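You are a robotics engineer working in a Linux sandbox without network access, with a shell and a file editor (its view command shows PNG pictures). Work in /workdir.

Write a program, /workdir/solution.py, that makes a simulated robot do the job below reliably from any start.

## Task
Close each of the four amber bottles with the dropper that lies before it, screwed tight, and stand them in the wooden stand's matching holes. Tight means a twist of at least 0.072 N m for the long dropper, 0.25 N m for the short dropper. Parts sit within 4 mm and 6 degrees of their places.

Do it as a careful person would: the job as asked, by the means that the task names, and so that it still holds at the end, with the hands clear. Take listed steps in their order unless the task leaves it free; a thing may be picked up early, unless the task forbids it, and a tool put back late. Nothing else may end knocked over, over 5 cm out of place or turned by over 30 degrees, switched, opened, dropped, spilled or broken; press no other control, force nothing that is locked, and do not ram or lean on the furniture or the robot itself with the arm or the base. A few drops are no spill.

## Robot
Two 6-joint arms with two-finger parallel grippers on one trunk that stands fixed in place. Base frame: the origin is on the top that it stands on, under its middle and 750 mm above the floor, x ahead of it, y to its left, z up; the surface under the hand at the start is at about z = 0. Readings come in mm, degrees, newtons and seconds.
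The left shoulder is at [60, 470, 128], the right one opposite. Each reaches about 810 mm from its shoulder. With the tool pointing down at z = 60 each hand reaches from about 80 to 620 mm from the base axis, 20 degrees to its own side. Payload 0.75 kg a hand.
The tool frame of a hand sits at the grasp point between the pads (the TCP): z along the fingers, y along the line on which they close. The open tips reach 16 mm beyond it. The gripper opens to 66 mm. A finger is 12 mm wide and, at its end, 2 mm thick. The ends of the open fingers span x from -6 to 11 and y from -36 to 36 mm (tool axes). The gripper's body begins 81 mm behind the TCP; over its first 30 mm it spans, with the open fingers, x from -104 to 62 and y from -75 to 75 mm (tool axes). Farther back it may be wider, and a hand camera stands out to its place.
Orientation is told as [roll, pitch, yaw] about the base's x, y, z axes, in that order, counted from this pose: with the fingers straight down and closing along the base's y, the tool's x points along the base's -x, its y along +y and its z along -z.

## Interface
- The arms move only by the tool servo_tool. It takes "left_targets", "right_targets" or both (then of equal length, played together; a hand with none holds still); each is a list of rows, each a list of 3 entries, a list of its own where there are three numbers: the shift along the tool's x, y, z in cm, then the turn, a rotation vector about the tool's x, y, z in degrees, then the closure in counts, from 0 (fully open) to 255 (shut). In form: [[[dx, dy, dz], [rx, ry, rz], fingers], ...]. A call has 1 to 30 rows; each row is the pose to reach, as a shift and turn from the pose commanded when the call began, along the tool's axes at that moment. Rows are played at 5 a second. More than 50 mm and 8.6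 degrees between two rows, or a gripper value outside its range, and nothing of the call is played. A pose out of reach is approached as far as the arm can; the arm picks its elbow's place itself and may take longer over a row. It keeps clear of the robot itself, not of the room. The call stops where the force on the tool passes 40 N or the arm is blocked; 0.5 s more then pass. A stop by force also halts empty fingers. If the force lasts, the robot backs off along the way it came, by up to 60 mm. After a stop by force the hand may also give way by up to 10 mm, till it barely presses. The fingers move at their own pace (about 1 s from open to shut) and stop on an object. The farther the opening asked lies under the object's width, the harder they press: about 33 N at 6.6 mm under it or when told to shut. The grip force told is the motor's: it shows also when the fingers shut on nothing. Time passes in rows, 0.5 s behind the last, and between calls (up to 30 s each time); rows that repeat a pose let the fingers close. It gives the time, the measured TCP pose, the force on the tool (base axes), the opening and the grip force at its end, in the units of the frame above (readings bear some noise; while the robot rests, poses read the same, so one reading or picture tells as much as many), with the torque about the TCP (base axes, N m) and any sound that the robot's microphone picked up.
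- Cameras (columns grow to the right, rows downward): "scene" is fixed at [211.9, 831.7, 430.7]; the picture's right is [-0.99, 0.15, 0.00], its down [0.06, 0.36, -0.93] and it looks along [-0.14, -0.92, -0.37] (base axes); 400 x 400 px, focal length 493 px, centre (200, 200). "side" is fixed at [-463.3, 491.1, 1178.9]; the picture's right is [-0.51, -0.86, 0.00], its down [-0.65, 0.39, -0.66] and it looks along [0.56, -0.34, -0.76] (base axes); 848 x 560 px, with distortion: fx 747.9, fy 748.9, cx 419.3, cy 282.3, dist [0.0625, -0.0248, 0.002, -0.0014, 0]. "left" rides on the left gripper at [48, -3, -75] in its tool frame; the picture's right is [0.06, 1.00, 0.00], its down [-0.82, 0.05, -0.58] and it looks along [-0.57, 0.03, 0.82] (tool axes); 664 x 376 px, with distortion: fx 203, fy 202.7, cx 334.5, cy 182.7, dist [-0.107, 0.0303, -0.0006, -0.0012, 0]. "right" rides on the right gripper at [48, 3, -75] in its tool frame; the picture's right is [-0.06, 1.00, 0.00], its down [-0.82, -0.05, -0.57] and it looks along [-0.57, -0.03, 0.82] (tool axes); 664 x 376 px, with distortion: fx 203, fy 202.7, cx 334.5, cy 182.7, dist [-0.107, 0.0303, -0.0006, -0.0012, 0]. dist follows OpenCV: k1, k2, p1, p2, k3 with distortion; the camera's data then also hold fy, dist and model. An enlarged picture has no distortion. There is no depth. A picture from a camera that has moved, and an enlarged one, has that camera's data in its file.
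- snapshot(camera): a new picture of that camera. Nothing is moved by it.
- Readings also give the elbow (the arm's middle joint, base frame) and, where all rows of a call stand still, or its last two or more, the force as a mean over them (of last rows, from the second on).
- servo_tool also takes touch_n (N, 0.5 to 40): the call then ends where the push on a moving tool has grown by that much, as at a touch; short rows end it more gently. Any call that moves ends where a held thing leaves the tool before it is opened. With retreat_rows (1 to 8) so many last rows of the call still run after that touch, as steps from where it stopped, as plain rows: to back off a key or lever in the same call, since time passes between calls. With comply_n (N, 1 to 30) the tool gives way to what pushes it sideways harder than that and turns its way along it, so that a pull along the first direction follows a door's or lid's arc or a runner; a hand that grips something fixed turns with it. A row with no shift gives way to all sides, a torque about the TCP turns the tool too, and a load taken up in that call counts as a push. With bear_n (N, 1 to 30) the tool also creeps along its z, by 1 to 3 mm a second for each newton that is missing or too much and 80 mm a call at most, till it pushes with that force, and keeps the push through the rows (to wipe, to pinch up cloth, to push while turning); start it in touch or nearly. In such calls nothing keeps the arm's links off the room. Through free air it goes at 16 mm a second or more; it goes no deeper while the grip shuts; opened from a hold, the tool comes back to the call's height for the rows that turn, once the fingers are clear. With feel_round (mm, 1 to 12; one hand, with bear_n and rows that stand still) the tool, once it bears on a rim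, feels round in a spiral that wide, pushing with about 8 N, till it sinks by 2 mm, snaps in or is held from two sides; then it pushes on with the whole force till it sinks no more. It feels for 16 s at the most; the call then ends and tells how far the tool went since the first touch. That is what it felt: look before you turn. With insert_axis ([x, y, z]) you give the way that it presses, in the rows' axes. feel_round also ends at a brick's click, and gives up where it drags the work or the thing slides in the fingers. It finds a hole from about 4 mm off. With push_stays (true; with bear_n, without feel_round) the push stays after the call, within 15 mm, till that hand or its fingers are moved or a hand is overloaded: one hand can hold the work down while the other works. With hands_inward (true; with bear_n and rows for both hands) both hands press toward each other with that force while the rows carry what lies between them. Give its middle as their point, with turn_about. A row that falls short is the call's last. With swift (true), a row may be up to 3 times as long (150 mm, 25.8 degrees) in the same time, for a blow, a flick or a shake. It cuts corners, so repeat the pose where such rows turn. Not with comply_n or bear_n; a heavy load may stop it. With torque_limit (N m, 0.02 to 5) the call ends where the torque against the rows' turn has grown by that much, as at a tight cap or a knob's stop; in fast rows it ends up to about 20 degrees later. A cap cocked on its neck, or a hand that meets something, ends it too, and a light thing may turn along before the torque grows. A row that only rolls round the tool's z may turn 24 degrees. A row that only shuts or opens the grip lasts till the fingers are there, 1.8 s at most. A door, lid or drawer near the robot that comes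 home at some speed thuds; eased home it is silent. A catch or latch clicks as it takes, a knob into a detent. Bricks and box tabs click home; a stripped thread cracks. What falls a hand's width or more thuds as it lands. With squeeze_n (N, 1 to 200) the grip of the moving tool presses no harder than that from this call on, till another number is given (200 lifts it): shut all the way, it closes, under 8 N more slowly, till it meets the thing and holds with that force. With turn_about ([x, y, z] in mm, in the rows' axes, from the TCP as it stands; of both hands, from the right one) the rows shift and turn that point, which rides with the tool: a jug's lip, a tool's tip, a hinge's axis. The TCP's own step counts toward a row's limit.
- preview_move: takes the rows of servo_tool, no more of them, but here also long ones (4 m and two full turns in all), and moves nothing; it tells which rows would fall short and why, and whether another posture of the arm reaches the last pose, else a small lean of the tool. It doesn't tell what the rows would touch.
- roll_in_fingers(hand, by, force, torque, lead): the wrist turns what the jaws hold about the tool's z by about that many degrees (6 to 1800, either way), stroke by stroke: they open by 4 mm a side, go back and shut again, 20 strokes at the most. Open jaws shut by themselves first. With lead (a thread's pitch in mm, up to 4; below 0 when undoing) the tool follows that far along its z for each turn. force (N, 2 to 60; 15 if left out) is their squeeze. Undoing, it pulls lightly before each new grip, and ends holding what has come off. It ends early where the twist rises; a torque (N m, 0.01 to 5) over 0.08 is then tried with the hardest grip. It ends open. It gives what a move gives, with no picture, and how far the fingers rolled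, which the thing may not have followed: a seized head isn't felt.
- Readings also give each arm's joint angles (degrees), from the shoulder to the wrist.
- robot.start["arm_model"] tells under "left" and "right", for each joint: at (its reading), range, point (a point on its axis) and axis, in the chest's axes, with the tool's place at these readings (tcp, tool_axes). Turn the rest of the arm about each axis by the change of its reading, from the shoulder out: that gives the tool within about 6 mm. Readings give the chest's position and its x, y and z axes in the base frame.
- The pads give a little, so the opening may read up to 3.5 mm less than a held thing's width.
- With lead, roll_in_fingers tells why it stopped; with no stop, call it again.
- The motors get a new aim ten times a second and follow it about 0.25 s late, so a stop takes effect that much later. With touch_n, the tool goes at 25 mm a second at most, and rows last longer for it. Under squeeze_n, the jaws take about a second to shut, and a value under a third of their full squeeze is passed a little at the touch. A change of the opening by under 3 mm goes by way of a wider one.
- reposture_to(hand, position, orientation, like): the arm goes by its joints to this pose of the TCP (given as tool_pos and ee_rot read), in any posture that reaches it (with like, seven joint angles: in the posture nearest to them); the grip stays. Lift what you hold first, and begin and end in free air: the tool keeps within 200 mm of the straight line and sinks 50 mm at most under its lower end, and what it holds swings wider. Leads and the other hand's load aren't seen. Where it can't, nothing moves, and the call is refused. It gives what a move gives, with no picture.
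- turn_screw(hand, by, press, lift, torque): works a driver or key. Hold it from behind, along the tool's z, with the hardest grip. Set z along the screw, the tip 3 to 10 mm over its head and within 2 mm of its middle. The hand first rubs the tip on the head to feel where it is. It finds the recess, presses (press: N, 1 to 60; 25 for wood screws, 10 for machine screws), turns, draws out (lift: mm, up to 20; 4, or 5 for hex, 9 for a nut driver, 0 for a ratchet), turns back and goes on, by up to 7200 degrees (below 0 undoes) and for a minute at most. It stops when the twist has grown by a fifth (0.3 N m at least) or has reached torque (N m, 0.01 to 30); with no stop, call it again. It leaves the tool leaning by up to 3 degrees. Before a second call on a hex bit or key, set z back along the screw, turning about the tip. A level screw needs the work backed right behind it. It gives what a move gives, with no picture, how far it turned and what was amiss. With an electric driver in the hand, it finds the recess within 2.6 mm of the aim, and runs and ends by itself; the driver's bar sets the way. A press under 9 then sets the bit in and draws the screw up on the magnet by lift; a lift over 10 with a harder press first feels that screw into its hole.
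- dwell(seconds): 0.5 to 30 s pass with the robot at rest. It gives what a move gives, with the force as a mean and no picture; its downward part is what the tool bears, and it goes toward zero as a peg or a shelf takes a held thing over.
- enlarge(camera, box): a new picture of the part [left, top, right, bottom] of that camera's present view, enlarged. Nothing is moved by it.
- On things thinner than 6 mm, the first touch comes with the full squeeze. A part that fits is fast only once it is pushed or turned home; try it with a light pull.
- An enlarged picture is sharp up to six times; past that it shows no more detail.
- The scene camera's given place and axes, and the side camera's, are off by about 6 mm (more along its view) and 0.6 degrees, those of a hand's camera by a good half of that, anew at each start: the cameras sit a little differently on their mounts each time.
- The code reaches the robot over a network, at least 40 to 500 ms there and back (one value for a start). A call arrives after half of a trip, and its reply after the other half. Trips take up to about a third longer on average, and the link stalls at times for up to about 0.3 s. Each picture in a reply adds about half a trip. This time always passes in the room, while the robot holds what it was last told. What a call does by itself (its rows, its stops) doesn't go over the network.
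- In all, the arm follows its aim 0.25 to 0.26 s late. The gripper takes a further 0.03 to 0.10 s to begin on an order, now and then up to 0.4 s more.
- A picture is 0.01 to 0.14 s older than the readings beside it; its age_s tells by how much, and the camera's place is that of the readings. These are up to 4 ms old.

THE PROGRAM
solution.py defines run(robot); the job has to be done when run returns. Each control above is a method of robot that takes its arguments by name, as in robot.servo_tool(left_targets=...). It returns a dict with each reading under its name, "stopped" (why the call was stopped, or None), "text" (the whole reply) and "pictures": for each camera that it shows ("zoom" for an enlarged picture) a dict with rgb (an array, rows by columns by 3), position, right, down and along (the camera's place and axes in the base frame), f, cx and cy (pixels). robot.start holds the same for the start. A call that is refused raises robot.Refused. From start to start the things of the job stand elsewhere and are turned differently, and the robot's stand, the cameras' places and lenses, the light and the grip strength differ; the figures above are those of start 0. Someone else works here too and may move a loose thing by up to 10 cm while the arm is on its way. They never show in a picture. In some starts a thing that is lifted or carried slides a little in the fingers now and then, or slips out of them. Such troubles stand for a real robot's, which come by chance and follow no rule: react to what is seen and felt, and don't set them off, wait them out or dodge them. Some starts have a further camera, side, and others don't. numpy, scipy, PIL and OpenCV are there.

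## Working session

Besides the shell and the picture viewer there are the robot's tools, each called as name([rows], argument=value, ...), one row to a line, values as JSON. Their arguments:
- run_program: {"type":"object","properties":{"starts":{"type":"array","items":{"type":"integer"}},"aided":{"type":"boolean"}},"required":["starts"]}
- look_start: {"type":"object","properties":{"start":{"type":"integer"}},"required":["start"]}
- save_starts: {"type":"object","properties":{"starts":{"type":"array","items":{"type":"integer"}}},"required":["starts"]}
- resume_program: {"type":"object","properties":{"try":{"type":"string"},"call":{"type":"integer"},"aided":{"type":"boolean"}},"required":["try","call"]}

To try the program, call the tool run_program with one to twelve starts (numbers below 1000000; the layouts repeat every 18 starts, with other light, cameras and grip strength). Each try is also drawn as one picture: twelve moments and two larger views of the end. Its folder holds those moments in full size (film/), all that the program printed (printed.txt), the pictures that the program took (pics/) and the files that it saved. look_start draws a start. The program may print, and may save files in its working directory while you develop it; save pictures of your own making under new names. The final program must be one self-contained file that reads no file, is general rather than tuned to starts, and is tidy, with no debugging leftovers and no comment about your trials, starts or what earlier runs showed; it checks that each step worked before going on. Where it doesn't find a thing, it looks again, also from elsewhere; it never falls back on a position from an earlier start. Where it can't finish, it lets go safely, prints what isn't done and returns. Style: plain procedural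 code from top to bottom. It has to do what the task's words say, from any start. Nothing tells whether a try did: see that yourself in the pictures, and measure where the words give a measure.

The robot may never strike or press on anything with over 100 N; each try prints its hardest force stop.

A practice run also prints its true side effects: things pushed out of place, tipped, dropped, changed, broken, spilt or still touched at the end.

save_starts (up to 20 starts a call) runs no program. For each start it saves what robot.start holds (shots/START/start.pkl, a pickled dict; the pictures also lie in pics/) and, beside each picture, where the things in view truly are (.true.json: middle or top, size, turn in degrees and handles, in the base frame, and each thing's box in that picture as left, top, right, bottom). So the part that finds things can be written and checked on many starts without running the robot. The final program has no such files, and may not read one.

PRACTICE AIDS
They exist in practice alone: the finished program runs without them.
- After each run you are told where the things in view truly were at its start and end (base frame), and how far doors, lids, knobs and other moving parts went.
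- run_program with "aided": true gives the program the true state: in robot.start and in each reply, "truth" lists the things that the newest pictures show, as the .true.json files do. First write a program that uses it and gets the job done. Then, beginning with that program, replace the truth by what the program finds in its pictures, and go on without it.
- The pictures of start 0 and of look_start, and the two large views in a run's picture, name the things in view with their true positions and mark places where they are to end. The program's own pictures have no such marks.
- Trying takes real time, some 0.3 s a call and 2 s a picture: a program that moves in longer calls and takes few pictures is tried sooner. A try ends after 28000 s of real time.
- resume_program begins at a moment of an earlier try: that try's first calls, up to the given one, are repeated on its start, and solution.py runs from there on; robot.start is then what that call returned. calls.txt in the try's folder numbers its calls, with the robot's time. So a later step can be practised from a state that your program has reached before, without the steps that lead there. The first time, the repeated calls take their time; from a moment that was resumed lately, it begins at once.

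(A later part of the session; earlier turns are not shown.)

```bash
cd /workdir && cat dev/pecks.py && python3 dev/pecks.py 2>&1 | tail -60
```

```text
import re,glob,pickle,sys,numpy as np
from scipy.spatial.transform import Rotation as R
np.set_printoptions(precision=1,suppress=True,linewidth=200)
rows=[]
for f in sorted(glob.glob('runs/01[2457-9]_*/dbg.txt')+glob.glob('runs/02*/dbg.txt')):
    txt=open(f).read().split('\n'); log=None; k=0; worker=None
    for i,l in enumerate(txt):
        if ' stem ' in l and ('left' in l or 'right' in l): worker='left' if 'left' in l else 'right'
        if 'line up' in l: k=0; seq=len(rows)
        if '=====' in l: kind=l.split()[-1]
        m=re.match(r'\[(\d+) \S+ over lip \[(.*?)\] (\S+)',l)
        if m: aside=np.array(m[2].split(),float); n0=int(m[1])
        m=re.match(r'\[(\d+) \S+ touched (\S+) <gap (\S+) xy \[(.*?)\] tilt (\d+)/(\d+)',l)
        if m:
            log=log or pickle.load(open(f[:-7]+'log.pkl','rb'))
            def rel(n):
                r=log[n][2]; h='left' if worker=='right' else 'right'
                A=R.from_euler('xyz',r[h+'_ee_rot'],degrees=True).as_matrix()@np.diag([-1,1,-1])
                up=A[:,0]*np.sign(A[2,0])
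                return np.array(r[worker+'_tool_pos'])-r[h+'_tool_pos']-39*up
            rows.append(dict(run=f[5:-8],seq=seq,kind=kind,worker=worker,k=k,aside=aside,gap=float(m[2]),true=float(m[3]),xy=np.array(m[4].split(),float),tilt=(int(m[5]),int(m[6])),over=rel(n0),at=rel(int(m[1])-1))); k+=1
pickle.dump(rows,open('dev/pecks.pkl','wb'))
ins=np.array([r['true']<-5 for r in rows]); g=np.array([r['gap'] for r in rows]); k=np.array([r['k'] for r in rows])
print('n',len(rows)); print('lip',np.sort(g[~ins])[:14],np.sort(g[~ins])[-5:]); print('in',np.sort(g[ins])[-40:])
print('first lip',np.sort(g[~ins&(k==0)]))
for j in range(12): print(j,rows[list(k).index(j)]['aside'],(k==j).sum(),ins[k==j].sum())
for w in('left','right'):
  for kind in('large','slim','squat'):
    s=np.array([r['worker']==w and r['k']==0 and r['kind']==kind for r in rows])
    if s.any(): print(w,kind,s.sum(),ins[s].sum(),'xy in',np.mean([r['xy'] for r,a in zip(rows,s&ins) if a],0),'xy out',np.mean([r['xy'] for r,a in zip(rows,s&~ins) if a] or [[0,0]],0))
n 529
lip [-6.7 -6.2 -6.1 -6.  -5.8 -5.3 -5.3 -5.3 -5.2 -5.2 -5.1 -5.1 -5.  -5. ] [2.2 2.2 2.4 2.5 2.6]
in [-9.7 -9.7 -9.6 -9.6 -9.6 -9.6 -9.6 -9.5 -9.5 -9.5 -9.5 -9.4 -9.4 -9.3 -9.3 -9.3 -9.2 -9.2 -9.  -8.9 -8.8 -8.8 -8.8 -8.7 -8.7 -8.7 -8.5 -8.4 -8.3 -8.2 -8.1 -8.  -8.  -8.  -7.9 -7.8 -7.4 -7.3 -7.
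 -6.4]
first lip [-6.7 -5.3 -5.2 -5.  -4.9 -4.5 -4.2 -4.2 -3.9 -3.9 -3.9 -3.8 -3.5 -3.5 -3.5 -3.5 -3.4 -2.9 -2.7 -2.6 -2.6 -2.5 -2.5 -2.5 -2.5 -2.4 -2.4 -2.2 -1.9 -1.8 -1.6 -1.5 -1.3 -1.3 -0.6 -0.6 -0.6 -0.5 -0.2
  0.7  2.2  2.4]
0 [0. 0.] 239 197
1 [2.8 0. ] 94 15
2 [0. 0.] 83 49
3 [-1.8  0. ] 35 5
4 [0.  1.8] 30 10
5 [-0.  -1.8] 20 12
6 [1.5 0. ] 8 4
7 [-3.2  0. ] 4 0
8 [1.6 2.8] 4 0
9 [ 1.6 -2.8] 4 0
10 [-1.6  2.8] 4 0
11 [-1.6 -2.8] 4 1
left large 60 48 xy in [-0.2  0.4] xy out [-1.7  1. ]
left slim 59 51 xy in [-0.2  0.4] xy out [-1.  -0.5]
left squat 49 43 xy in [-0.1  0.3] xy out [-0.5  0.5]
right squat 71 55 xy in [-0.2 -0.4] xy out [-0.9  0.9]
```

```bash
cd /workdir && cat src/p2.py | grep -v '^ *dbg('
```

```text
# ---------------------------------------------------------------- shapes

def bottle_outline(radius, height, heel, shoulder_height, shoulder_width):
    """Radius over height of a dropper bottle, from its foot to its lip."""
    arc = np.radians(np.linspace(0, 90, 5))
    foot = np.c_[radius - heel + heel * np.sin(arc), heel - heel * np.cos(arc)]
    shoulder = np.c_[radius - shoulder_width + shoulder_width * np.cos(arc),
                     height - 18.3 - shoulder_height + shoulder_height * np.sin(arc)]
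    neck = np.array([[9.7, -16.3], [9.7, -14.3], [8.7, -13.3], [8.7, -2.5], [7.9, 0], [0, 0]])
    return np.vstack([[0, 0], foot, shoulder, neck + [0, height]])


# A shape's z is its axis. A bottle starts at its foot, a dropper's cap at the collar's open end.
SHAPES = {
    'large': bottle_outline(21, 111, 4.5, 11, 11),
    'slim': bottle_outline(12.4, 58, 2.5, 4.5, 4),
    'squat': bottle_outline(14, 56.5, 2.5, 6, 5.5),
    'cap': np.array([[0, 0], [9.7, 0], [10.3, 0.7], [10.3, 15.7], [9.7, 16.7], [7.7, 16.9], [7.5, 18.5],
                     [5.05, 19.3], [5.05, 25.5], [5.9, 32], [5.9, 35.5], [5.2, 38], [3, 39.3], [0, 39.6]]),
}
COLLAR = 16.6
RESTING, SCREWED = 9.5, 13  # how far the collar reaches down over the lip
STEM_RADIUS, SHORT_STEM, LONG_STEM = 3.1, 36, 89.5
# The stand, from the middle of its underside: its half sizes and height, and its holes along x.
STAND = np.array([107, 32, 24])
HOLES = [('large', 75.5, 22.05), ('slim', 23.2, 13.3), ('squat', -27, 15.15), ('squat', -77, 15.15)]
HOLE_FLOOR = 6


def height_of(kind):
    return SHAPES[kind][-1, 1]


def radius_of(kind):
    return SHAPES[kind][:, 0].max()


def contour(kind, eye):
    """Points and normals of a shape's outer contour as seen from `eye`, all in the shape's frame."""
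    r, z = SHAPES[kind].T
    length = np.hypot(np.diff(r), np.diff(z))
    out, up = np.diff(z) / length, -np.diff(r) / length
    away, rows = norm(eye[:2]) + 1e-6, []
    for i in range(len(length)):
        cosine = (out[i] * r[i] - up[i] * (eye[2] - z[i])) / (out[i] * away + 1e-9)
        if abs(cosine) < 1:
            count = int(length[i]) + 1
            for part in (np.arange(count) + 0.5) / count:
                rows += [[r[i] + part * (r[i + 1] - r[i]), z[i] + part * (z[i + 1] - z[i]),
                          sign * np.arccos(cosine), out[i], up[i]] for sign in (-1, 1)]
        if i and out[i - 1] * up[i] > up[i - 1] * out[i]:
            for angle in np.linspace(-np.pi, np.pi, int(6.3 * r[i]) + 4, endpoint=False):
                a, b = (out[k] * (away * np.cos(angle) - r[i]) + up[k] * (eye[2] - z[i]) for k in (i - 1, i))
                if a * b < 0:
                    part = a / (a - b)
                    rows.append([r[i], z[i], angle, out[i - 1] + part * (out[i] - out[i - 1]),
                                 up[i - 1] + part * (up[i] - up[i - 1])])
    radius, height, angle, outward, upward = np.array(rows).T
    angle = angle + np.arctan2(eye[1], eye[0])
    points = np.c_[radius * np.cos(angle), radius * np.sin(angle), height]
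    normals = unit(np.c_[outward * np.cos(angle), outward * np.sin(angle), upward])
    rays = ((points + 0.3 * normals)[:, None]
            + unit(points - eye)[:, None] * np.linspace(-z[-1], z[-1], 161)[:, None])
    free = np.all(norm(rays[..., :2], axis=2) >= np.interp(rays[..., 2], z, r, 0, 0), axis=1)
    return points[free], normals[free]


# ---------------------------------------------------------------- pictures

WIDE = [70, 0, 594, 296]
FINGERTIPS = [215, 85, 455, 220]
# How a thing shows from afar: the height of its patch's middle, and the patch's least and greatest area.
PATCHES = {'cap': (8, 300, 1050), 'small': (25, 420, 1750), 'large': (55, 1750, 6500)}


def camera_frame(picture):
    axes = np.array([picture['right'], picture['down'], picture['along']]).T
    return frame(picture['position'], Rotation.from_matrix(axes).as_matrix())


def look(arm, box):
    """An enlarged picture from a hand's camera, with its brightness and its amber tint."""
    picture = world.robot.enlarge(camera=arm.name, box=[float(edge) for edge in box])['pictures']['zoom']
    arm.read = joints_for(arm, camera_frame(picture) @ inv(arm.told_mount))
    rgb = cv2.GaussianBlur(picture['rgb'].astype(np.float32), (0, 0), 0.7)
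    total = rgb.sum(axis=2) + 30
    return SimpleNamespace(arm=arm, read=arm.read, pose=tool(arm) @ arm.mount, f=picture['f'],
                           centre=np.array([picture['cx'], picture['cy']]) - 0.5, bright=rgb.mean(axis=2),
                           amber=(rgb[..., 0] - rgb[..., 2]) / total, red=(rgb[..., 0] - rgb[..., 1]) / total)


def look_at(arm, points, margin):
    """A picture enlarged so that it just holds the points and `margin` mm round them."""
    local = carry(inv(tool(arm) @ arm.mount), points)
    local = np.vstack([local + margin * way for way in (X, -X, Y, -Y)])
    local[:, 2] = np.maximum(local[:, 2], 0.4 * norm(local[:, :2], axis=1))
    spots = cv2.projectPoints(local, np.zeros(3), np.zeros(3), arm.lens, arm.distortion)[0][:, 0]
    half = np.maximum(np.ptp(spots, axis=0) / 2, 32)
    middle = np.clip((spots.min(axis=0) + spots.max(axis=0)) / 2, 0, arm.size)
    return look(arm, np.r_[np.maximum(middle - half, 0), np.minimum(middle + half, arm.size)])


def pixels(view, points):
    local = carry(inv(view.pose), points)
    return local[..., :2] / np.maximum(local[..., 2:], 1) * view.f + view.centre


def on_level(view, spot, height):
    """The point at a given height that a pixel shows."""
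    ray = view.pose[:3, :3] @ np.r_[(spot - view.centre) / view.f, 1]
    return view.pose[:3, 3] + ray * (height - view.pose[2, 3]) / min(ray[2], -1e-6)


def sample(image, spots):
    return map_coordinates(image, [spots[..., 1], spots[..., 0]], order=1, mode='nearest')


def in_picture(view, spots, border=3):
    return np.all((spots > border) & (spots < np.array(view.bright.shape[::-1]) - 1 - border), axis=-1)


def cover(view, kind):
    """How much each pixel looks like a cap or like a bottle: about 1 on it and 0 beside it."""
    tint = view.amber - view.arm.table_amber
    if kind == 'cap':
        return np.clip(1.25 - view.bright / (0.6 * view.arm.table_bright), 0, 1) * np.clip(2.5 - tint / 0.06, 0, 1)
    return np.clip(tint / 0.13, 0, 1) * np.clip(view.bright / (0.15 * view.arm.table_bright) - 1, 0, 1)


def wooden(view):
    """Which pixels are redder than amber glass."""
    tint = view.amber - view.arm.table_amber
    return (tint > 0.08) & (view.red - view.arm.table_red > 0.44 * tint)


def find_edges(image, spots, normals, reach):
    """How far along each normal the image falls most clearly, and by how much."""
    steps = np.arange(-reach - 4, reach + 4.1, 0.5)
    values = sample(image, spots[:, None] + normals[:, None] * steps[:, None])
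    fall, steps = values[:, :-14] - values[:, 14:], steps[7:-7]
    slope = np.maximum(-np.gradient(values, axis=1)[:, 7:-7], 0)
    merit = fall * np.sqrt(gaussian_filter1d(slope, 1.5, axis=1)) * np.exp(-0.2 * (steps / reach) ** 2)
    best = merit.argmax(axis=1)
    weights = slope ** 2 * (np.abs(steps - steps[best][:, None]) <= 2) + 1e-12
    return (weights * steps).sum(axis=1) / weights.sum(axis=1), fall[np.arange(len(best)), best]


def robust_fit(misses, spread, start, scale):
    """The parameters that make `misses` small, ignoring outliers; `spread` is their prior about 0."""
    x = np.array(start, float)
    for width in (4, 4, 2, 2, 2):
        miss = misses(x) / scale
        slopes = np.array([misses(x + step) / scale - miss for step in 0.01 * np.eye(len(x))]).T / 0.01
        weighted = slopes.T / (1 + (miss / width) ** 2) / 9
        x -= np.linalg.solve(weighted @ slopes + np.diag(spread ** -2.0), weighted @ miss + x / spread ** 2)
    return x


def silhouette(view, kind, pose, scale):
    angles = np.linspace(0, 2 * np.pi, 24, endpoint=False)
    rings = [pixels(view, carry(pose, np.c_[r * np.cos(angles), r * np.sin(angles), np.full(24, z)]))
             for r, z in SHAPES[kind]]
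    mask = np.zeros(np.round(np.array(view.bright.shape) * scale).astype(int), np.float32)
    for a, b in zip(rings, rings[1:]):
        corners = np.clip(np.vstack([a, b]) * scale * 8, -1e5, 1e5).astype(np.int32)
        cv2.fillConvexPoly(mask, cv2.convexHull(corners), 1.0, shift=3)
    return mask


def slide_onto(view, kind, pose, span):
    """The shift, up to `span` mm, that lays a shape best over its likeness in the picture; its score."""
    depth = carry(inv(view.pose) @ pose, height_of(kind) / 2 * Z)[2]
    pad = int(span * view.f / max(depth, 30) / 4) + 1
    image = cv2.resize(cover(view, kind), None, fx=0.25, fy=0.25, interpolation=cv2.INTER_AREA) - 0.5
    mask = silhouette(view, kind, pose, 0.25)
    scores = cv2.matchTemplate(np.pad(image.astype(np.float32), pad),
                               2 * mask - cv2.dilate(mask, np.ones((7, 7))), cv2.TM_CCORR)
    _, score, _, spot = cv2.minMaxLoc(scores)
    return view.pose[:3, :2] @ (np.array(spot) - pad) * 4 * depth / view.f, score


def fit_shape(view, kind, guess, spread, pivot=None, span=0, foot=False):
    """Lays a shape's contour on the picture. Gives its pose and the share of the contour that fits.

    `spread` tells how far the guess may be off: along the shape's x, y and z at the height
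    `pivot` on its axis, and in its tilt about x and y. With `foot` only a bottle's foot is
    fitted, seen from above against wood: there the glass mirrors the light.
    """
    pivot = (height_of(kind) / 2 if pivot is None else pivot) * Z
    spread, image = np.r_[spread, 0.4], np.log(view.bright + 8) - 3 * view.red if foot else cover(view, kind)
    if kind == 'cap':
        gloss = 2 * int(2 * view.f / norm(guess[:3, 3] - view.pose[:3, 3])) + 1
        image = cv2.morphologyEx(-np.log(view.bright + 0.1 * view.arm.table_bright), cv2.MORPH_CLOSE,
                                 cv2.getStructuringElement(cv2.MORPH_ELLIPSE, (gloss, gloss)))

    def placed(x):
        return guess @ frame(pivot + x[:3], turn([x[3], x[4], 0])) @ frame(-pivot)

    x = np.zeros(6)
    if span:
        x[:3] = guess[:3, :3].T @ slide_onto(view, kind, guess, span)[0]
    for reach in (24, 16, 10, 6, 4, 3):
        pose = placed(x)
        points, normals = contour(kind, (inv(pose) @ view.pose)[:3, 3])
        if foot:
            points, normals = points[points[:, 2] < 20], normals[points[:, 2] < 20]
        spots = pixels(view, carry(pose, points - x[5] * normals))
        ways = unit((normals @ pose[:3, :3].T @ view.pose[:3, :3])[:, :2])
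        offsets, falls = find_edges(image, spots, ways, reach)
        edges = spots + ways * offsets[:, None]
        seen = (falls > 0.3) & in_picture(view, edges)

        def misses(x):
            return ((pixels(view, carry(placed(x), points - x[5] * normals)) - edges) * ways).sum(axis=1)[seen]

        x = robust_fit(misses, spread, x, max(0.7, reach / 6))
    distance = norm(placed(x)[:3, 3] - view.pose[:3, 3])
    return placed(x), np.sum(np.abs(misses(x)) < max(1.5, 0.45 * view.f / distance)) / max(len(points), 50)


def slide_of(view, kind, pose):
    """How far a shape between the fingers has slid down its axis, by the rows of the picture that it fills."""
    slides, rows = np.arange(-4, 34, 0.5), np.arange(len(view.bright))
    section = np.vstack([SHAPES[kind] @ [side * X, Z] for side in (-1, 1)])
    across, down = pixels(view, carry(pose, section - slides[:, None, None] * Z)).T
    middle = np.c_[np.polyval(np.polyfit(down.ravel(), across.ravel(), 1), rows), rows]
    filled = np.cumsum(sample(cv2.blur(cover(view, kind), (25, 1)), middle) - 0.4)
    scores = np.interp(down.max(axis=0), rows, filled) - np.interp(down.min(axis=0), rows, filled)
    return slides[np.argmax(scores - np.abs(slides) * view.f / 3000)]


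def stem_contrast(view, cap, start, end):
    """How clearly a glass stem shows along a lying cap's axis between two distances from its collar."""
    along, across = np.meshgrid(np.arange(start, end, 0.5), np.arange(-12, 12, 0.2), indexing='ij')
    best = 0
    for swerve in np.radians(np.arange(-3, 3.1, 0.5)):
        spots = pixels(view, carry(cap, np.stack([0 * along, across + swerve * along, -along], axis=-1)))
        strip = np.log(sample(view.bright, spots) + 5)
        detail = np.median(gaussian_filter1d(strip, 1) - gaussian_filter1d(strip, 8), axis=0)
        best = max(best, np.std(detail[np.abs(across[0]) < STEM_RADIUS + 1.5]))
    return best


def fit_stem(view, ends, swerve, reach):
    """Shifts two points on a held stem sideways onto the light bar that it makes in the picture.

    The first may move by `reach` mm, the second by `swerve` more. Gives them and the bar's clearness.
    """
    across = unit(np.cross(ends[1] - ends[0], ends[0] - view.pose[:3, 3]))
    parts, offsets = np.linspace(0, 1, 50), np.arange(-30, 30.1, 0.1)
    line = np.linspace(*ends, 50)[:, None] + offsets[:, None] * across

    def shade(aside):
        return np.log(sample(view.bright, pixels(view, line + aside * across)) + 0.05 * view.arm.table_bright)

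    steps = [np.tanh(3 * (shade(side * (STEM_RADIUS - 0.4)) - shade(side * (STEM_RADIUS + 0.4)))) for side in (-1, 1)]
    left, right = (np.maximum(step, -0.7 * step) for step in steps)
    bar = (left + right - 0.5 * np.abs(left - right)) / 2
    shifts = np.array([[first, first + more] for first in np.arange(-reach, reach + 0.1, 0.2)
                       for more in np.arange(-swerve, swerve + 0.1, 0.2)])
    columns = np.round((shifts @ [1 - parts, parts] + 30) / 0.1).astype(int)
    scores = bar[np.arange(50), columns].mean(axis=1)
    weights = np.maximum(scores - 0.9 * scores.max(), 0) + 1e-12
    return ends + (weights @ shifts / weights.sum())[:, None] * across, scores.max()


def place_stand(view, around):
    """The stand's rough pose in a picture, by its lit top with the dark holes in it."""
    grid = np.mgrid[-260:260:2, -260:260:2].transpose(2, 1, 0) + around[:2]
    spots = pixels(view, np.dstack([grid, np.full(grid.shape[:2], STAND[2])]))
    wood, bright = (sample(wooden(view) * 1.0, spots) > 0.5) & in_picture(view, spots), sample(view.bright, spots)
    if wood.sum() < 700:
        return None
    top = (wood & (bright > 0.65 * np.percentile(bright[wood], 75))).astype(np.float32)
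    best = (0, None)
    for azimuth in range(0, 360, 4):
        x, y = (np.mgrid[-124:125:2, -124:125:2].transpose(2, 1, 0) @ turn(azimuth * Z)[:2, :2]).transpose(2, 0, 1)
        beyond = np.maximum(np.abs(x) - STAND[0], np.abs(y) - STAND[1])
        template = np.where(beyond < 0, 1, np.where(beyond < 12, -0.5, 0))
        for _, place, radius in HOLES:
            template[np.hypot(x - place, y) < radius] = -1
        _, score, _, (i, k) = cv2.minMaxLoc(cv2.matchTemplate(top, template.astype(np.float32), cv2.TM_CCORR))
        if score > best[0]:
            best = score, frame(np.r_[grid[k + 62, i + 62], 0], turn(azimuth * Z))
    return best[1]


def fit_stand(view, guess):
    """Lays the stand's contour and hole rims on the picture. Gives its pose and the length that fits."""
    corners = np.array([[x, y, z] for x in (-1, 1) for y in (-1, 1) for z in (0, 1)]) * STAND
    hull = corners[cv2.convexHull(pixels(view, carry(guess, corners)).astype(np.float32), returnPoints=False)[:, 0]]
    sides = [np.linspace(a, b, int(norm(b - a) / 2))[1:-1] for a, b in zip(hull, np.roll(hull, -1, axis=0))]
    rims = [np.c_[place + radius * np.cos(angles), radius * np.sin(angles), np.full(len(angles), STAND[2] - 1.5)]
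            for _, place, radius in HOLES for angles in [np.arange(0, 2 * np.pi, 1 / radius)]]
    points = np.vstack(sides + rims)
    ahead = points + 0.01 * np.vstack([np.gradient(line, axis=0) for line in sides + rims])
    inside = np.vstack([np.tile(STAND[2] / 2 * Z, (len(line), 1)) for line in sides]
                       + [np.tile(line.mean(axis=0), (len(line), 1)) for line in rims])
    is_rim = np.arange(len(points)) >= sum(len(line) for line in sides)
    tint = np.clip((view.red - view.arm.table_red) / 0.14, 0, 1)

    def placed(x):
        return frame(x[:3]) @ guess @ frame(np.zeros(3), turn(x[3] * Z))

    x = np.zeros(4)
    for reach in (24, 16, 10, 6, 4, 3):
        spots = pixels(view, carry(placed(x), points))
        ways = unit(pixels(view, carry(placed(x), ahead)) - spots) @ [[0, 1], [-1, 0]]
        ways *= np.sign((ways * (spots - pixels(view, carry(placed(x), inside)))).sum(axis=1))[:, None]
        offsets, falls = np.where(is_rim, find_edges(-np.log(view.bright + 8), spots, ways, reach),
                                  find_edges(tint, spots, ways, reach))
        edges = spots + ways * offsets[:, None]
        seen = (falls > 0.3) & in_picture(view, edges)

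        def misses(x):
            return ((pixels(view, carry(placed(x), points)) - edges) * ways).sum(axis=1)[seen]

        x = robust_fit(misses, np.array([8, 8, 2.5, 4]), x, max(0.7, reach / 6))
    return placed(x), np.sum(np.abs(misses(x)) < 2)


def blobs(view):
    """Amber and black patches on the table that could be bottles or caps."""
    found = []
    for kind in ('squat', 'cap'):
        count, labels = cv2.connectedComponents((cover(view, kind) > 0.5).astype(np.uint8))
        for label in range(1, count):
            rows, columns = np.nonzero(labels == label)
            spots = np.c_[columns, rows]
            local = carry(inv(view.pose), on_level(view, spots.mean(axis=0), 20))
            area = len(rows) * local[2] ** 3 / norm(local) / view.f ** 2
            family = 'cap' if kind == 'cap' else 'large' if area > 1750 else 'small'
            level, least, most = PATCHES[family]
            place = on_level(view, spots.mean(axis=0), level)
            if (len(rows) > 20 and least < area < most and norm(local) < 700 and in_picture(view, spots, 0).all()
                    and -30 < place[0] < 540 and -280 < place[1] < 640
                    and (kind == 'cap' or np.mean(wooden(view)[rows, columns]) < 0.5)):
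                found.append(SimpleNamespace(family=family, view=view, spot=spots.mean(axis=0), place=place))
    return found


# ---------------------------------------------------------------- calibration

def finger_edges(width):
    """Points on the fingertips' contour in the tool frame, and the contour's direction at each."""
    points, ways = [], []
    for side in (-1, 1):
        y = side * width / 2
        for a, b in (([4.65, y, TIPS], [-4.65, y, TIPS]), ([-4.65, y, TIPS], [-8.1, y, TIPS - 20]),
                     ([7.1, y + side * 11.3, TIPS - 14], [4.65, y + side * 3.8, TIPS])):
            points += list(np.linspace(a, b, 14)[1:-1])
            ways += [side * np.subtract(b, a)] * 12
    return np.array(points), np.array(ways)


def locate_camera(arm, views):
    """Finds where the camera sits on the hand from pictures of the open fingertips."""
    points, ways = finger_edges(arm.width)

    def mount(x):
        return frame(x[:3] + TIPS * Z, turn(x[3:])) @ frame(-TIPS * Z)

    x = np.zeros(6)
    for view in views:
        view.pose = arm.told_mount
    for reach in (30, 20, 12, 8, 5, 3):
        found = []
        for view in views:
            spots = pixels(view, carry(inv(mount(x)), points))
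            normals = unit(pixels(view, carry(inv(mount(x)), points + 0.01 * ways)) - spots) @ [[0, 1], [-1, 0]]
            offsets, falls = find_edges(-np.log(view.bright + 8), spots, normals, reach)
            seen = (falls > 0.15) & in_picture(view, spots)
            found.append((view, spots + normals * offsets[:, None], normals, seen))

        def misses(x):
            return np.concatenate([((pixels(view, carry(inv(mount(x)), points)) - edges) * normals).sum(axis=1)[seen]
                                   for view, edges, normals, seen in found])

        x = robust_fit(misses, np.array([6, 6, 6, 0.4, 0.4, 0.4]), x, max(0.5, reach / 8))
    if np.sum(np.abs(misses(x)) < 1.5) < 0.4 * len(points) * len(views):
        raise Trouble(f'the {arm.name} camera does not show its fingertips clearly')
    arm.mount = arm.rough_mount = mount(x) @ arm.told_mount


def match(found, marks):
    """Adds each patch to the mark that it shows, allowing for a common shift, or makes it a new mark."""
    def pairs(shift):
        near = sorted((norm((blob.place + shift - mark.place)[:2]), i, k) for i, blob in enumerate(found)
                      for k, mark in enumerate(marks) if blob.family == mark.family)
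        chosen = {}
        for gap, i, k in near:
            if gap < 32 and i not in chosen and all(k != other for other, _ in chosen.values()):
                chosen[i] = k, gap
        return chosen

    shifts = [np.zeros(3)] + [mark.place - blob.place for blob in found for mark in marks
                              if blob.family == mark.family and norm((mark.place - blob.place)[:2]) < 90]
    best = pairs(max(shifts, key=lambda shift: sum(1 - gap / 50 for _, gap in pairs(shift).values())
                     - norm(shift[:2]) / 100))
    for i, blob in enumerate(found):
        if i in best:
            marks[best[i][0]].blobs.append(blob)
        else:
            marks.append(SimpleNamespace(family=blob.family, place=blob.place, blobs=[blob]))


def adjust(marks):
    """Fits the joints' offsets, the cameras' mounts and the marks' places to all sightings."""
    spread = np.tile([1.5, 1.2, 1.2, 3, 2, 4, 0.6, 0.6, 0.6, 0.4, 0.4, 0.4], 2)
    views = list({id(blob.view): blob.view for mark in marks for blob in mark.blobs}.values())
    levels = np.array([PATCHES[mark.family][0] for mark in marks])

    def errors(x):
        for arm, part in zip(world.arms, x[:24].reshape(2, 12)):
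            arm.fitted, arm.offset = part, part[:6]
            arm.mount = frame(part[6:9] + TIPS * Z, turn(part[9:])) @ frame(-TIPS * Z) @ arm.rough_mount
        for view in views:
            view.pose = forward(view.arm, view.read + view.arm.offset) @ view.arm.mount
        misses = []
        for mark, place in zip(marks, x[24:].reshape(-1, 3)):
            mark.place = place
            for blob in mark.blobs:
                distance = norm(place - blob.view.pose[:3, 3])
                miss = (pixels(blob.view, place) - blob.spot) * distance / blob.view.f
                miss /= (1 + distance / 400) * (4 if mark.family == 'large' else 1)
                misses.append(miss / (1 + miss @ miss / 6) ** 0.35)
        return np.r_[np.ravel(misses), x[:24] / spread, (x[26::3] - levels) / 1.5]

    start = np.r_[world.arms[0].fitted, world.arms[1].fitted, np.ravel([mark.place for mark in marks])]
    errors(least_squares(errors, start, max_nfev=8).x)
```

```bash
cd /workdir && cat src/p3.py | grep -v '^ *dbg('
```

```text
# ---------------------------------------------------------------- finding the things

# Poses of the left hand (x, y, z, azimuth, pitch, roll); the right hand's are their mirror images.
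PARK = (250, 400, 260, -20, 90, 0)
WAIT = (255, 310, 220, -92, 0, 0)
VIEWPOINTS = [(190, 380, 290, 20, 90, 0), (190, 150, 230, -120, 30, 180), (260, 280, 280, 70, 90, 0),
              (190, 50, 280, 0, 75, 0), (170, 160, 230, -20, 60, 0), (290, 30, 250, -175, 90, 0),
              (160, 260, 250, 20, 90, 180), (250, 220, 220, -120, 45, 0)]


def own_pose(arm, x, y, z, azimuth, pitch, roll):
    return frame([x, y * arm.sign, z], pointing(azimuth * arm.sign, pitch, roll * arm.sign))


def park(arm):
    travel(arm, own_pose(arm, *PARK))


def stand_by(arm):
    """Takes an arm out of the other's way."""
    if not arm.load:
        park(arm)
    elif from_side(arm) and tool(arm)[2, 2] > -0.5:
        glide(arm, own_pose(arm, *WAIT))
    elif from_side(arm):
        travel(arm, own_pose(arm, *WAIT))


def get_ready(robot):
    start = robot.start
    world.robot, world.things, world.stand, world.far_edge = robot, [], None, 370
    world.mismatch = world.mismatch_above = np.zeros(3)
    world.arms = [SimpleNamespace(name=name, sign=sign, offset=np.zeros(6), fitted=np.zeros(12),
                                  side=np.zeros(6), grip=0, load=None) for name, sign in (('left', 1), ('right', -1))]
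    for arm in world.arms:
        arm.shoulder = np.add(start['chest position'], start['arm_model'][arm.name]['point'][1])
    note(start)
    for arm in world.arms:
        picture = start['pictures'][arm.name]
        arm.mount = arm.rough_mount = arm.told_mount = inv(tool(arm)) @ camera_frame(picture)
        arm.lens = np.array([[picture['f'], 0, picture['cx']],
                             [0, picture.get('fy', picture['f']), picture['cy']], [0, 0, 1]])
        arm.distortion = np.array(picture.get('dist', np.zeros(5)), float)
        arm.size = np.array(picture['rgb'].shape[1::-1])


def learn_table(arm, views):
    """Notes how the bare table looks to this camera."""
    def usual(name):
        values = []
        for view in views:
            rows, columns = np.mgrid[:view.bright.shape[0] // 2:8, :view.bright.shape[1]:8].reshape(2, -1)
            places = np.array([on_level(view, spot, 0) for spot in np.c_[columns, rows]])
            bare = (np.abs(places[:, 0] - 240) < 130) & (np.abs(places[:, 1] - 120) < 300)
            values.append(getattr(view, name)[rows[bare], columns[bare]])
        return np.median(np.concatenate(values))

    arm.table_bright, arm.table_amber, arm.table_red = usual('bright'), usual('amber'), usual('red')


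def survey():
    """Looks over the table from many sides; calibrates both arms on the bottles and caps seen."""
    marks = []
    for arm in world.arms:
        views, tips = [], []
        for i, viewpoint in enumerate(VIEWPOINTS):
            swing(arm, own_pose(arm, *viewpoint))
            views.append(look(arm, WIDE))
            if i in (2, 5, 6):
                tips.append(look(arm, FINGERTIPS))
        swing(arm, own_pose(arm, *PARK))
        locate_camera(arm, tips)
        learn_table(arm, views)
        arm.views = views
    waiting = [view for arm in world.arms for view in arm.views]
    for view in waiting:
        view.count = len(blobs(view))
    for view in sorted(waiting, key=lambda view: (-view.arm.sign, -view.count)):
        view.pose = forward(view.arm, view.read + view.arm.offset) @ view.arm.mount
        match(blobs(view), marks)
        if any(len(mark.blobs) > 1 for mark in marks):
            adjust([mark for mark in marks if len(mark.blobs) > 1])
    return marks


def standing(place):
    return frame([place[0], place[1], 0])


def lying(kind, place, azimuth, dip=0):
    """The pose of a thing that lies with its middle at a place and its stem or foot along an azimuth."""
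    axes = turn(azimuth * Z) @ turn((dip - 90) * Y)
    return frame([place[0], place[1], radius_of(kind) + dip / 4], axes) @ frame(-middle_height(kind) * Z)


def lies(thing):
    return abs(thing.pose[2, 2]) < 0.5


def middle_height(kind):
    return 15 if kind == 'cap' else height_of(kind) / 2


def middle_of(thing):
    return carry(thing.pose, middle_height(thing.kind) * Z)


def top_of(bottle):
    """How tall a bottle is, with its dropper if that is on it."""
    return height_of(bottle.kind) + (height_of('cap') - RESTING if bottle.dropper else 0)


def cap_on(bottle, pose):
    """The pose of the cap on a bottle that has the given pose."""
    return pose @ frame((height_of(bottle.kind) - (SCREWED if bottle.tight else RESTING)) * Z)


def nearer_arm(place):
    return min(world.arms, key=lambda arm: norm(place - arm.shoulder))


def go_see(arm, place):
    """Takes a hand to where its camera has a place on the table in clear view."""
    for pitch in (70, 80, 90, 100, 110, 60, 50, 40):
        axes = pointing(bearing(place - arm.shoulder), pitch)
        pose = frame(place - axes[:, 2] * (210 - place[2]) / -axes[2, 2], axes)
        if within_reach(arm, pose, 5) and norm((carry(pose, -HAND * Z) - arm.shoulder)[:2]) > 170:
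            break
    travel(arm, forward(arm, drawn_back(arm, pose)))


def fit_lying(view, kind, place):
    """The pose of a thing that lies near a place, whichever way it points, and how well it fits."""
    azimuth = max(range(0, 360, 15), key=lambda way: slide_onto(view, kind, lying(kind, place, way), 20)[1])
    return max((fit_shape(view, kind, lying(kind, place, way), [2, 10, 10, 10, 2], span=20)
                for way in (azimuth, azimuth + 180)), key=lambda fit: fit[1])


def fit_standing(view, kind, place):
    return fit_shape(view, kind, standing(place), [10, 10, 1.5, 0.3, 0.3], span=25)


def inspect(arm, family, place):
    """Looks closely at what may be a bottle or a dropper. None if it is neither."""
    go_see(arm, place)
    thing = SimpleNamespace(on_table=True, missing=False, blocked=[], stem=0, dip=0,
                            dropper=None, turned=0, tight=False, placed=False)
    if family == 'cap':
        thing.kind = 'cap'
        thing.pose, share = fit_lying(look_at(arm, [place], 42), 'cap', place)
        if share > 0.45:
            view = look_at(arm, carry(thing.pose, [[0, 0, 0], [0, 0, -LONG_STEM]]), 15)
            thing.longish = stem_contrast(view, thing.pose, SHORT_STEM + 8, LONG_STEM - 10)
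    else:
        kinds = ('large',) if family == 'large' else ('slim', 'squat')
        view = look_at(arm, carry(standing(place), [[0, 0, 0], [0, 0, height_of(kinds[0])]]), 38)
        fits = [fit_standing(view, kind, place) for kind in kinds]
        (thing.pose, share), thing.kind = max(zip(fits, kinds), key=lambda pair: pair[0][1])
        thing.slimmish = fits[0][1] - fits[-1][1]
    return thing if share > 0.45 else None


def pair_up(large, small, droppers):
    """Tells the parts apart and gives each bottle its dropper.

    The droppers lie in a row from left to right; of the two like bottles each gets the nearer one.
    """
    slim, *squat = sorted(small, key=lambda thing: -thing.slimmish)
    long = max(droppers, key=lambda thing: thing.longish)
    short = sorted((thing for thing in droppers if thing is not long), key=lambda thing: -thing.pose[1, 3])
    for bottle, kind in zip([large, slim] + squat, ('large', 'slim', 'squat', 'squat')):
        bottle.kind, bottle.name = kind, f'{kind} bottle'
    long.name, long.stem, long.dip = 'long dropper', LONG_STEM, 5
    for dropper in short:
        dropper.name, dropper.stem = 'short dropper', SHORT_STEM
    squat = min(squat, squat[::-1], key=lambda order: sum(
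        norm(middle_of(bottle) - middle_of(dropper)) ** 2 for bottle, dropper in zip(order, short[1:])))
    return list(zip([large, slim] + squat, [long] + short))


def find_things():
    """Finds the four bottles and the four droppers. Gives them as pairs, in the order of the stand's holes."""
    found = {'large': [], 'small': [], 'cap': []}
    wanted = {'large': 1, 'small': 3, 'cap': 4}
    for _ in range(3):
        marks = survey()
        while True:
            due = [mark for family in wanted for mark in sorted(
                (mark for mark in marks if mark.family == family and all(
                    norm((mark.place - middle_of(thing))[:2]) > 30 for thing in found[family])),
                key=lambda mark: -len(mark.blobs))[:wanted[family] - len(found[family])]]
            if not due:
                break
            mark = max(due, key=lambda mark: mark.place[1])
            marks = [rest for rest in marks if rest is not mark]
            arm = nearer_arm(mark.place)
            park(other(arm))
            thing = inspect(arm, mark.family, mark.place)
            if thing and all(norm(middle_of(thing) - middle_of(known)) > 15 for known in found[mark.family]):
                found[mark.family].append(thing)
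                world.things.append(thing)
        for arm in world.arms:
            park(arm)
        if all(len(found[family]) == wanted[family] for family in wanted):
            return pair_up(found['large'][0], found['small'], found['cap'])
    raise Trouble('not all bottles and droppers were found')


def find_again(thing):
    """Searches the table for a thing that is no longer where it was, beginning where it was last."""
    family = 'small' if thing.kind in ('slim', 'squat') else thing.kind
    free = [arm for arm in world.arms if not arm.load]
    known = [middle_of(rest) for rest in world.things if rest is not thing and rest.on_table
             and (rest.kind == 'cap') == (thing.kind == 'cap')]
    last = np.r_[np.clip(middle_of(thing)[:2], [100, -200], [380, 480]), 10]
    places = sorted((np.array([x, y, 10]) for x in (140, 320) for y in (-150, 50, 230, 410)),
                    key=lambda place: norm(place - last))
    for place in [last] + places:
        arm = min(free, key=lambda arm: norm(place - arm.shoulder))
        stand_by(other(arm))
        go_see(arm, place)
        for blob in sorted(blobs(look(arm, WIDE)), key=lambda blob: norm(blob.place - last)):
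            if blob.family == family and all(norm((blob.place - rest)[:2]) > 25 for rest in known):
                go_see(arm, blob.place)
                view = look_at(arm, [blob.place], 27 + middle_height(thing.kind))
                pose, share = fit_lying(view, thing.kind, blob.place)
                if family != 'cap' and share < 0.55:
                    pose, share = fit_standing(view, thing.kind, blob.place)
                if share > 0.4 and all(norm(carry(pose, middle_height(thing.kind) * Z) - rest) > 15 for rest in known):
                    thing.pose, thing.on_table, thing.missing = pose, True, False
                    return
    raise Trouble(f'the {thing.name} is nowhere to be seen')


def move_stand(pose):
    """Notes the stand's pose; the bottles in it go along."""
    for thing in world.things:
        if thing.placed:
            thing.pose = pose @ inv(world.stand) @ thing.pose
    world.stand = pose


def find_stand(arm):
    """Finds the wooden stand on the arm's own side of the table."""
    for x, y, z in ((330, 300, 280), (280, 180, 280), (330, 420, 280), (220, 300, 280)):
        travel(arm, own_pose(arm, x, y, z, 0, 90, 0))
        view = look(arm, WIDE)
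        pose = place_stand(view, tool(arm)[:3, 3])
        if pose is not None:
            pose, length = fit_stand(look_at(arm, carry(pose, [-STAND, STAND]), 15), pose)
            if length > 300:
                move_stand(pose)
                return
    raise Trouble('the stand was not found')
```

```bash
cd /workdir && cat src/p4.py | grep -v '^ *dbg('
```

```text
# ---------------------------------------------------------------- keeping clear

def hand_points(arm, opening):
    """Points on the gripper and on what it holds, in the tool frame."""
    points = [[x * (4.7 + 0.17 * back), side * (opening / 2 + out * (3 + 0.53 * back)), TIPS - back]
              for back in (0, 10, 20, 35, 50, 65, 80) for x in (-1, 1) for side in (-1, 1) for out in (0, 1)]
    for xs, ys, zs in (((-22, 22), range(-75, 76, 25), (-81, -105)), ((36, 62), (-15, 15), (-60, -90)),
                       ((-104, -65), (-21, 21), (-105, -145)), ((-30, 30), (-35, 35), (-150, -HAND))):
        points += [[x, y, z] for x in xs for y in ys for z in zs]
    if arm.load and arm.load.kind == 'cap':
        points += list(carry(arm.hold, [-arm.load.stem * Z, height_of('cap') * Z]))
    elif arm.load:
        points += list(carry(arm.hold, radius_of(arm.load.kind) * np.array([X, Y, -X, -Y])))
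    return np.array(points)


def posts(skip=None):
    """What stands on the table, as upright cylinders: x, y, radius and top."""
    found = [[0, 0, 58, 70], [-15, 0, 40, 900]] + [[*arm.shoulder[:2], 55, 170] for arm in world.arms]
    for thing in world.things:
        if thing is skip or not thing.on_table:
            continue
        if thing.kind == 'cap':
            found += [[*carry(thing.pose, along * Z)[:2], 10.5, 21] for along in (8, 20, 32)]
            found += [[*carry(thing.pose, -along * Z)[:2], 4, 14] for along in np.arange(5, thing.stem, 8)]
        else:
            found.append([*thing.pose[:2, 3], radius_of(thing.kind), thing.pose[2, 3] + top_of(thing)])
    return np.array(found)


def clutter_gap(points, edge):
    """How near points come to the clutter at the back of the table, which begins at x = edge."""
    left = points[points[:, 1] > -90]
    return min(np.maximum(edge + behind - left[:, 0], left[:, 2] - height).min(initial=np.inf)
               for behind, height in ((0, 130), (15, 185), (65, 300)))


def clearance(arm, poses, opening, target=None):
    """How near the hand comes to the other hand, to the clutter and to the things, but for its target."""
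    points = np.vstack([carry(pose, hand_points(arm, opening)) for pose in poses])
    cylinders = posts(target)
    beside = norm(points[:, None, :2] - cylinders[:, :2], axis=2) - cylinders[:, 2]
    mate = carry(tool(other(arm)), hand_points(other(arm), other(arm).width))
    edge = max(world.far_edge, middle_of(target)[0] + 45) if target else world.far_edge
    return min(np.maximum(beside, points[:, 2:] - cylinders[:, 3]).min(), clutter_gap(points, edge),
               norm(points[::3, None] - mate, axis=2).min() - 15)


def drawn_back(arm, pose):
    """The joint angles of a pose, drawn straight back till the hand is clear of the clutter."""
    while clutter_gap(carry(pose, hand_points(arm, arm.width)), world.far_edge) < 15:
        pose = frame(-10 * X) @ pose
    return joints_for(arm, pose)


def travel(arm, pose):
    """Moves through free air, by way of a high pose near the shoulder if the direct way is not clear."""
    if np.abs(joints_for(arm, pose) - arm.read - arm.offset).max() < 1.5:
        return
    start, end = drawn_back(arm, tool(arm)), drawn_back(arm, pose)

    def high(q):
        wrist = q[4] + (q[1] + q[2] - 80) * np.cos(np.radians(q[3]))
        return np.array([q[0], -4, 84, q[3], np.clip(wrist, 25, 120), q[5]])

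    routes, gaps = [[start, end], [start, high((start + end) / 2), end], [start, high(start), high(end), end]], []
    for route in routes:
        path = [q for a, b in zip(route, route[1:]) for q in np.linspace(a, b, 12)]
        gaps.append(min(clearance(arm, [forward(arm, q) for q in path[1:-1]], arm.width), 15))
        if gaps[-1] == 15:
            break
    swing(arm, *[forward(arm, q) for q in routes[int(np.argmax(gaps))]], pose)


# ---------------------------------------------------------------- picking up and putting down

PINCH_OPENING = 38
BELOW_LIP = {'large': 43, 'slim': 39, 'squat': 39}  # where a bottle is gripped from the side


def fallen(thing):
    return thing.kind != 'cap' and lies(thing)


def opening_for(thing):
    return OPEN if fallen(thing) else PINCH_OPENING


def grasp_height(thing):
    """Where on its axis a thing is picked up: by the collar, by the neck or, a fallen bottle, by the body."""
    if thing.kind == 'cap':
        return COLLAR / 2
    return height_of(thing.kind) - (BELOW_LIP[thing.kind] if lies(thing) else 4 if thing.dropper else 6.5)


def grasp_pose(thing, plan):
    """The tool's pose for pinching a thing from above."""
    azimuth, depth, lean = plan.outward, 6, np.radians(plan.lean)
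    if lies(thing):
        azimuth = bearing(thing.pose[:3, 2] if fallen(thing) else -thing.pose[:3, 2])
        depth = (radius_of(thing.kind) - 3.5 - 4.7 * np.sin(lean)) / np.cos(lean)
    axes = pointing(azimuth + plan.swerve, 90 - plan.lean)
    return frame(carry(thing.pose, grasp_height(thing) * Z), axes) @ frame((depth - TIPS) * Z)


def lift_for(thing):
    """How far a thing must be raised to pass over the others."""
    return 25 + max([60] + [top_of(rest) for rest in world.things
                            if rest is not thing and rest.on_table and rest.kind != 'cap' and not rest.placed])


def grasp_plans(arm, thing):
    """The swerves and leans with which the arm reaches a thing, those with the most room round the hand first."""
    plans, outward = [], bearing(thing.pose[:3, 3] - arm.shoulder)
    swerves, cost = ((0, -14, 14), 0.8) if lies(thing) else (range(-150, 151, 15), 0.01)
    for swerve in swerves:
        for lean in (0, 10) if fallen(thing) else (0, 10, 20, 30):
            plan = SimpleNamespace(outward=outward, swerve=swerve, lean=lean)
            pose = grasp_pose(thing, plan)
            if within_reach(arm, pose, 3) and within_reach(arm, raised(pose, lift_for(thing) + 10), 3):
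                room = clearance(arm, [pose], opening_for(thing), thing)
                failures = sum(angle_between(pose[:3, 0], axes[:, 0]) < 8 for axes in thing.blocked)
                plan.merit = min(room, 18) - 0.15 * lean - cost * abs(swerve) - 6 * failures
                plans.append(plan)
    return sorted(plans, key=lambda plan: -plan.merit)


def sight(arm, thing):
    """Takes the pose of a thing on the table anew from a close picture."""
    if lies(thing):
        kind, spread = thing.kind, [2, 6, 6, 6, 1.5]
        guess = lying(kind, middle_of(thing), bearing(-thing.pose[:3, 2]), thing.dip)
    elif thing.dropper:
        kind, spread, guess = 'cap', [6, 6, 2, 0.5, 0.5], cap_on(thing, frame(thing.pose[:3, 3]))
    else:
        kind, spread, guess = thing.kind, [6, 6, 2, 0.3, 0.3], standing(thing.pose[:3, 3])
    view = look_at(arm, carry(guess, [[0, 0, 0], [0, 0, height_of(kind)]]), radius_of(kind) + 14)
    pose, share = fit_shape(view, kind, guess, spread, span=14)
    if kind != thing.kind:
        pose = pose @ inv(cap_on(thing, np.eye(4)))
    if share < (0.55 if kind == 'cap' else 0.4):
        thing.missing = True
        raise Trouble(f'the {thing.name} is not where it was')
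    thing.pose = pose


def centred(hold, height):
    """A round thing's pose in the tool frame after flat fingers have closed on it at a height on its axis."""
    axis = unit(hold[:3, 2] * [1, 0, 1])
    return frame(carry(hold, height * Z) * [1, 0, 1], np.c_[np.cross(Y, axis), Y, axis]) @ frame(-height * Z)


def grip(arm, thing, pose, height):
    """Shuts the fingers on a thing that has the given pose, at a height on its axis."""
    arm.load, arm.hold, thing.on_table = thing, centred(inv(tool(arm)) @ pose, height), False
    fingers(arm, 0)


def let_go(arm, opening=PINCH_OPENING):
    arm.load = None
    fingers(arm, opening)


def held(arm):
    return tool(arm) @ arm.hold


def from_side(arm):
    """Whether the arm holds a bottle by its body."""
    return bool(arm.load) and arm.load.kind != 'cap' and abs(arm.hold[0, 2]) > 0.8


def sight_held(arm):
    """Takes the pose of the thing in a hand anew if it has slid or turned in the fingers."""
    thing = arm.load
    if thing.kind == 'cap' or from_side(arm):
        kind, part = thing.kind, np.eye(4)
    elif thing.tight:
        kind, part = 'cap', cap_on(thing, np.eye(4))
    else:
        return
    ends = [[0, 0, 0], [0, 0, height_of(kind)]]
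    view = look_at(arm, carry(held(arm) @ part, ends + [[0, 0, -20]]), radius_of(kind) + 8)
    slide = slide_of(view, kind, held(arm) @ part)
    if slide > 3.2:
        arm.hold = arm.hold @ frame(-(slide + 1) * Z)
    if from_side(arm):
        guess = held(arm)
        pose, share = fit_shape(view, kind, guess, [0.5, 0.5, 2, 0.3, 5], pivot=inv(arm.hold)[2, 3])
        if share > 0.45 and angle_between(pose[:3, 2], guess[:3, 2]) > 5.5:
            arm.hold = inv(tool(arm)) @ pose


def pick(arm, thing):
    """Picks a thing up from the table and lifts it over the others."""
    plans, lift = grasp_plans(arm, thing), lift_for(thing)
    if plans:
        travel(arm, raised(grasp_pose(thing, plans[0]), lift))
    for plan in plans:
        grasp = grasp_pose(thing, plan)
        if allowed(arm, raised(grasp, lift), grasp):
            break
    else:
        raise Trouble(f'the {thing.name} is out of reach')
    if plan is not plans[0]:
        travel(arm, raised(grasp, lift))
    if lies(thing) or thing.dropper:
        fingers(arm, opening_for(thing))
        glide(arm, raised(grasp, 55))
        sight(arm, thing)
    else:
        fingers(arm, OPEN)
        glide(arm, frame(max(30 - 1.5 * plan.lean, 0) * unit(grasp[:3, 0] * [1, 1, 0])) @ raised(grasp, 45))
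        sight(arm, thing)
        fingers(arm, PINCH_OPENING)
    grasp = grasp_pose(thing, plan)
    over = raised(grasp, 40 if thing.dropper or fallen(thing) else 24)
    glide(arm, over)
    settle(arm, over, 2)
    if all(glide(arm, raised(grasp, 0.3), stride=10) > 6 for _ in range(2)):
        thing.missing = True
        thing.blocked.append(grasp[:3, :3])
        raise Trouble(f'something is in the way of the fingers at the {thing.name}')
    settle(arm, grasp)
    grip(arm, thing, thing.pose, grasp_height(thing))
    glide(arm, raised(grasp, lift), stride=20)
    if fallen(thing):
        world.mismatch = world.mismatch_above = np.zeros(3)
        stand_by(arm)
    if thing.kind != 'cap':
        sight_held(arm)


def upright(arm, place, height, azimuth):
    """The tool pose that holds a bottle upright with its point at `height` on a place."""
    lean = np.degrees(np.arctan2(-arm.hold[0, 2], -arm.hold[2, 2]))
    return frame(place, pointing(azimuth, 90 - lean)) @ frame(-carry(arm.hold, height * Z))


def set_down(arm):
    """Puts the held thing on a free spot that both hands reach."""
    thing, cylinders = arm.load, posts()
    spots = [np.array([x, y, 0]) for x in range(150, 311, 20) for y in range(-60, 41, 20)
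             if all(norm([x, y] - mate.shoulder[:2]) < 530 for mate in world.arms)]
    spot = max(spots, key=lambda spot: min((norm(cylinders[:, :2] - spot[:2], axis=1) - cylinders[:, 2]).min(), 80)
               - norm(spot - [220, -10, 0]) / 20)

    def on_spot():
        if thing.kind == 'cap':
            return lying('cap', spot - thing.stem / 2 * X, 0, thing.dip) @ inv(arm.hold)
        return upright(arm, spot, 0, bearing(spot - arm.shoulder))

    travel(arm, raised(on_spot(), lift_for(thing)))
    sight_held(arm)
    glide(arm, raised(on_spot(), 18))
    touch_down(arm, raised(on_spot(), 18), lambda: tool(arm)[2, 3])
    thing.pose, thing.on_table = held(arm) if thing.kind == 'cap' else standing(held(arm)[:3, 3]), True
    let_go(arm)
    glide(arm, raised(tool(arm), 70), stride=20)
```

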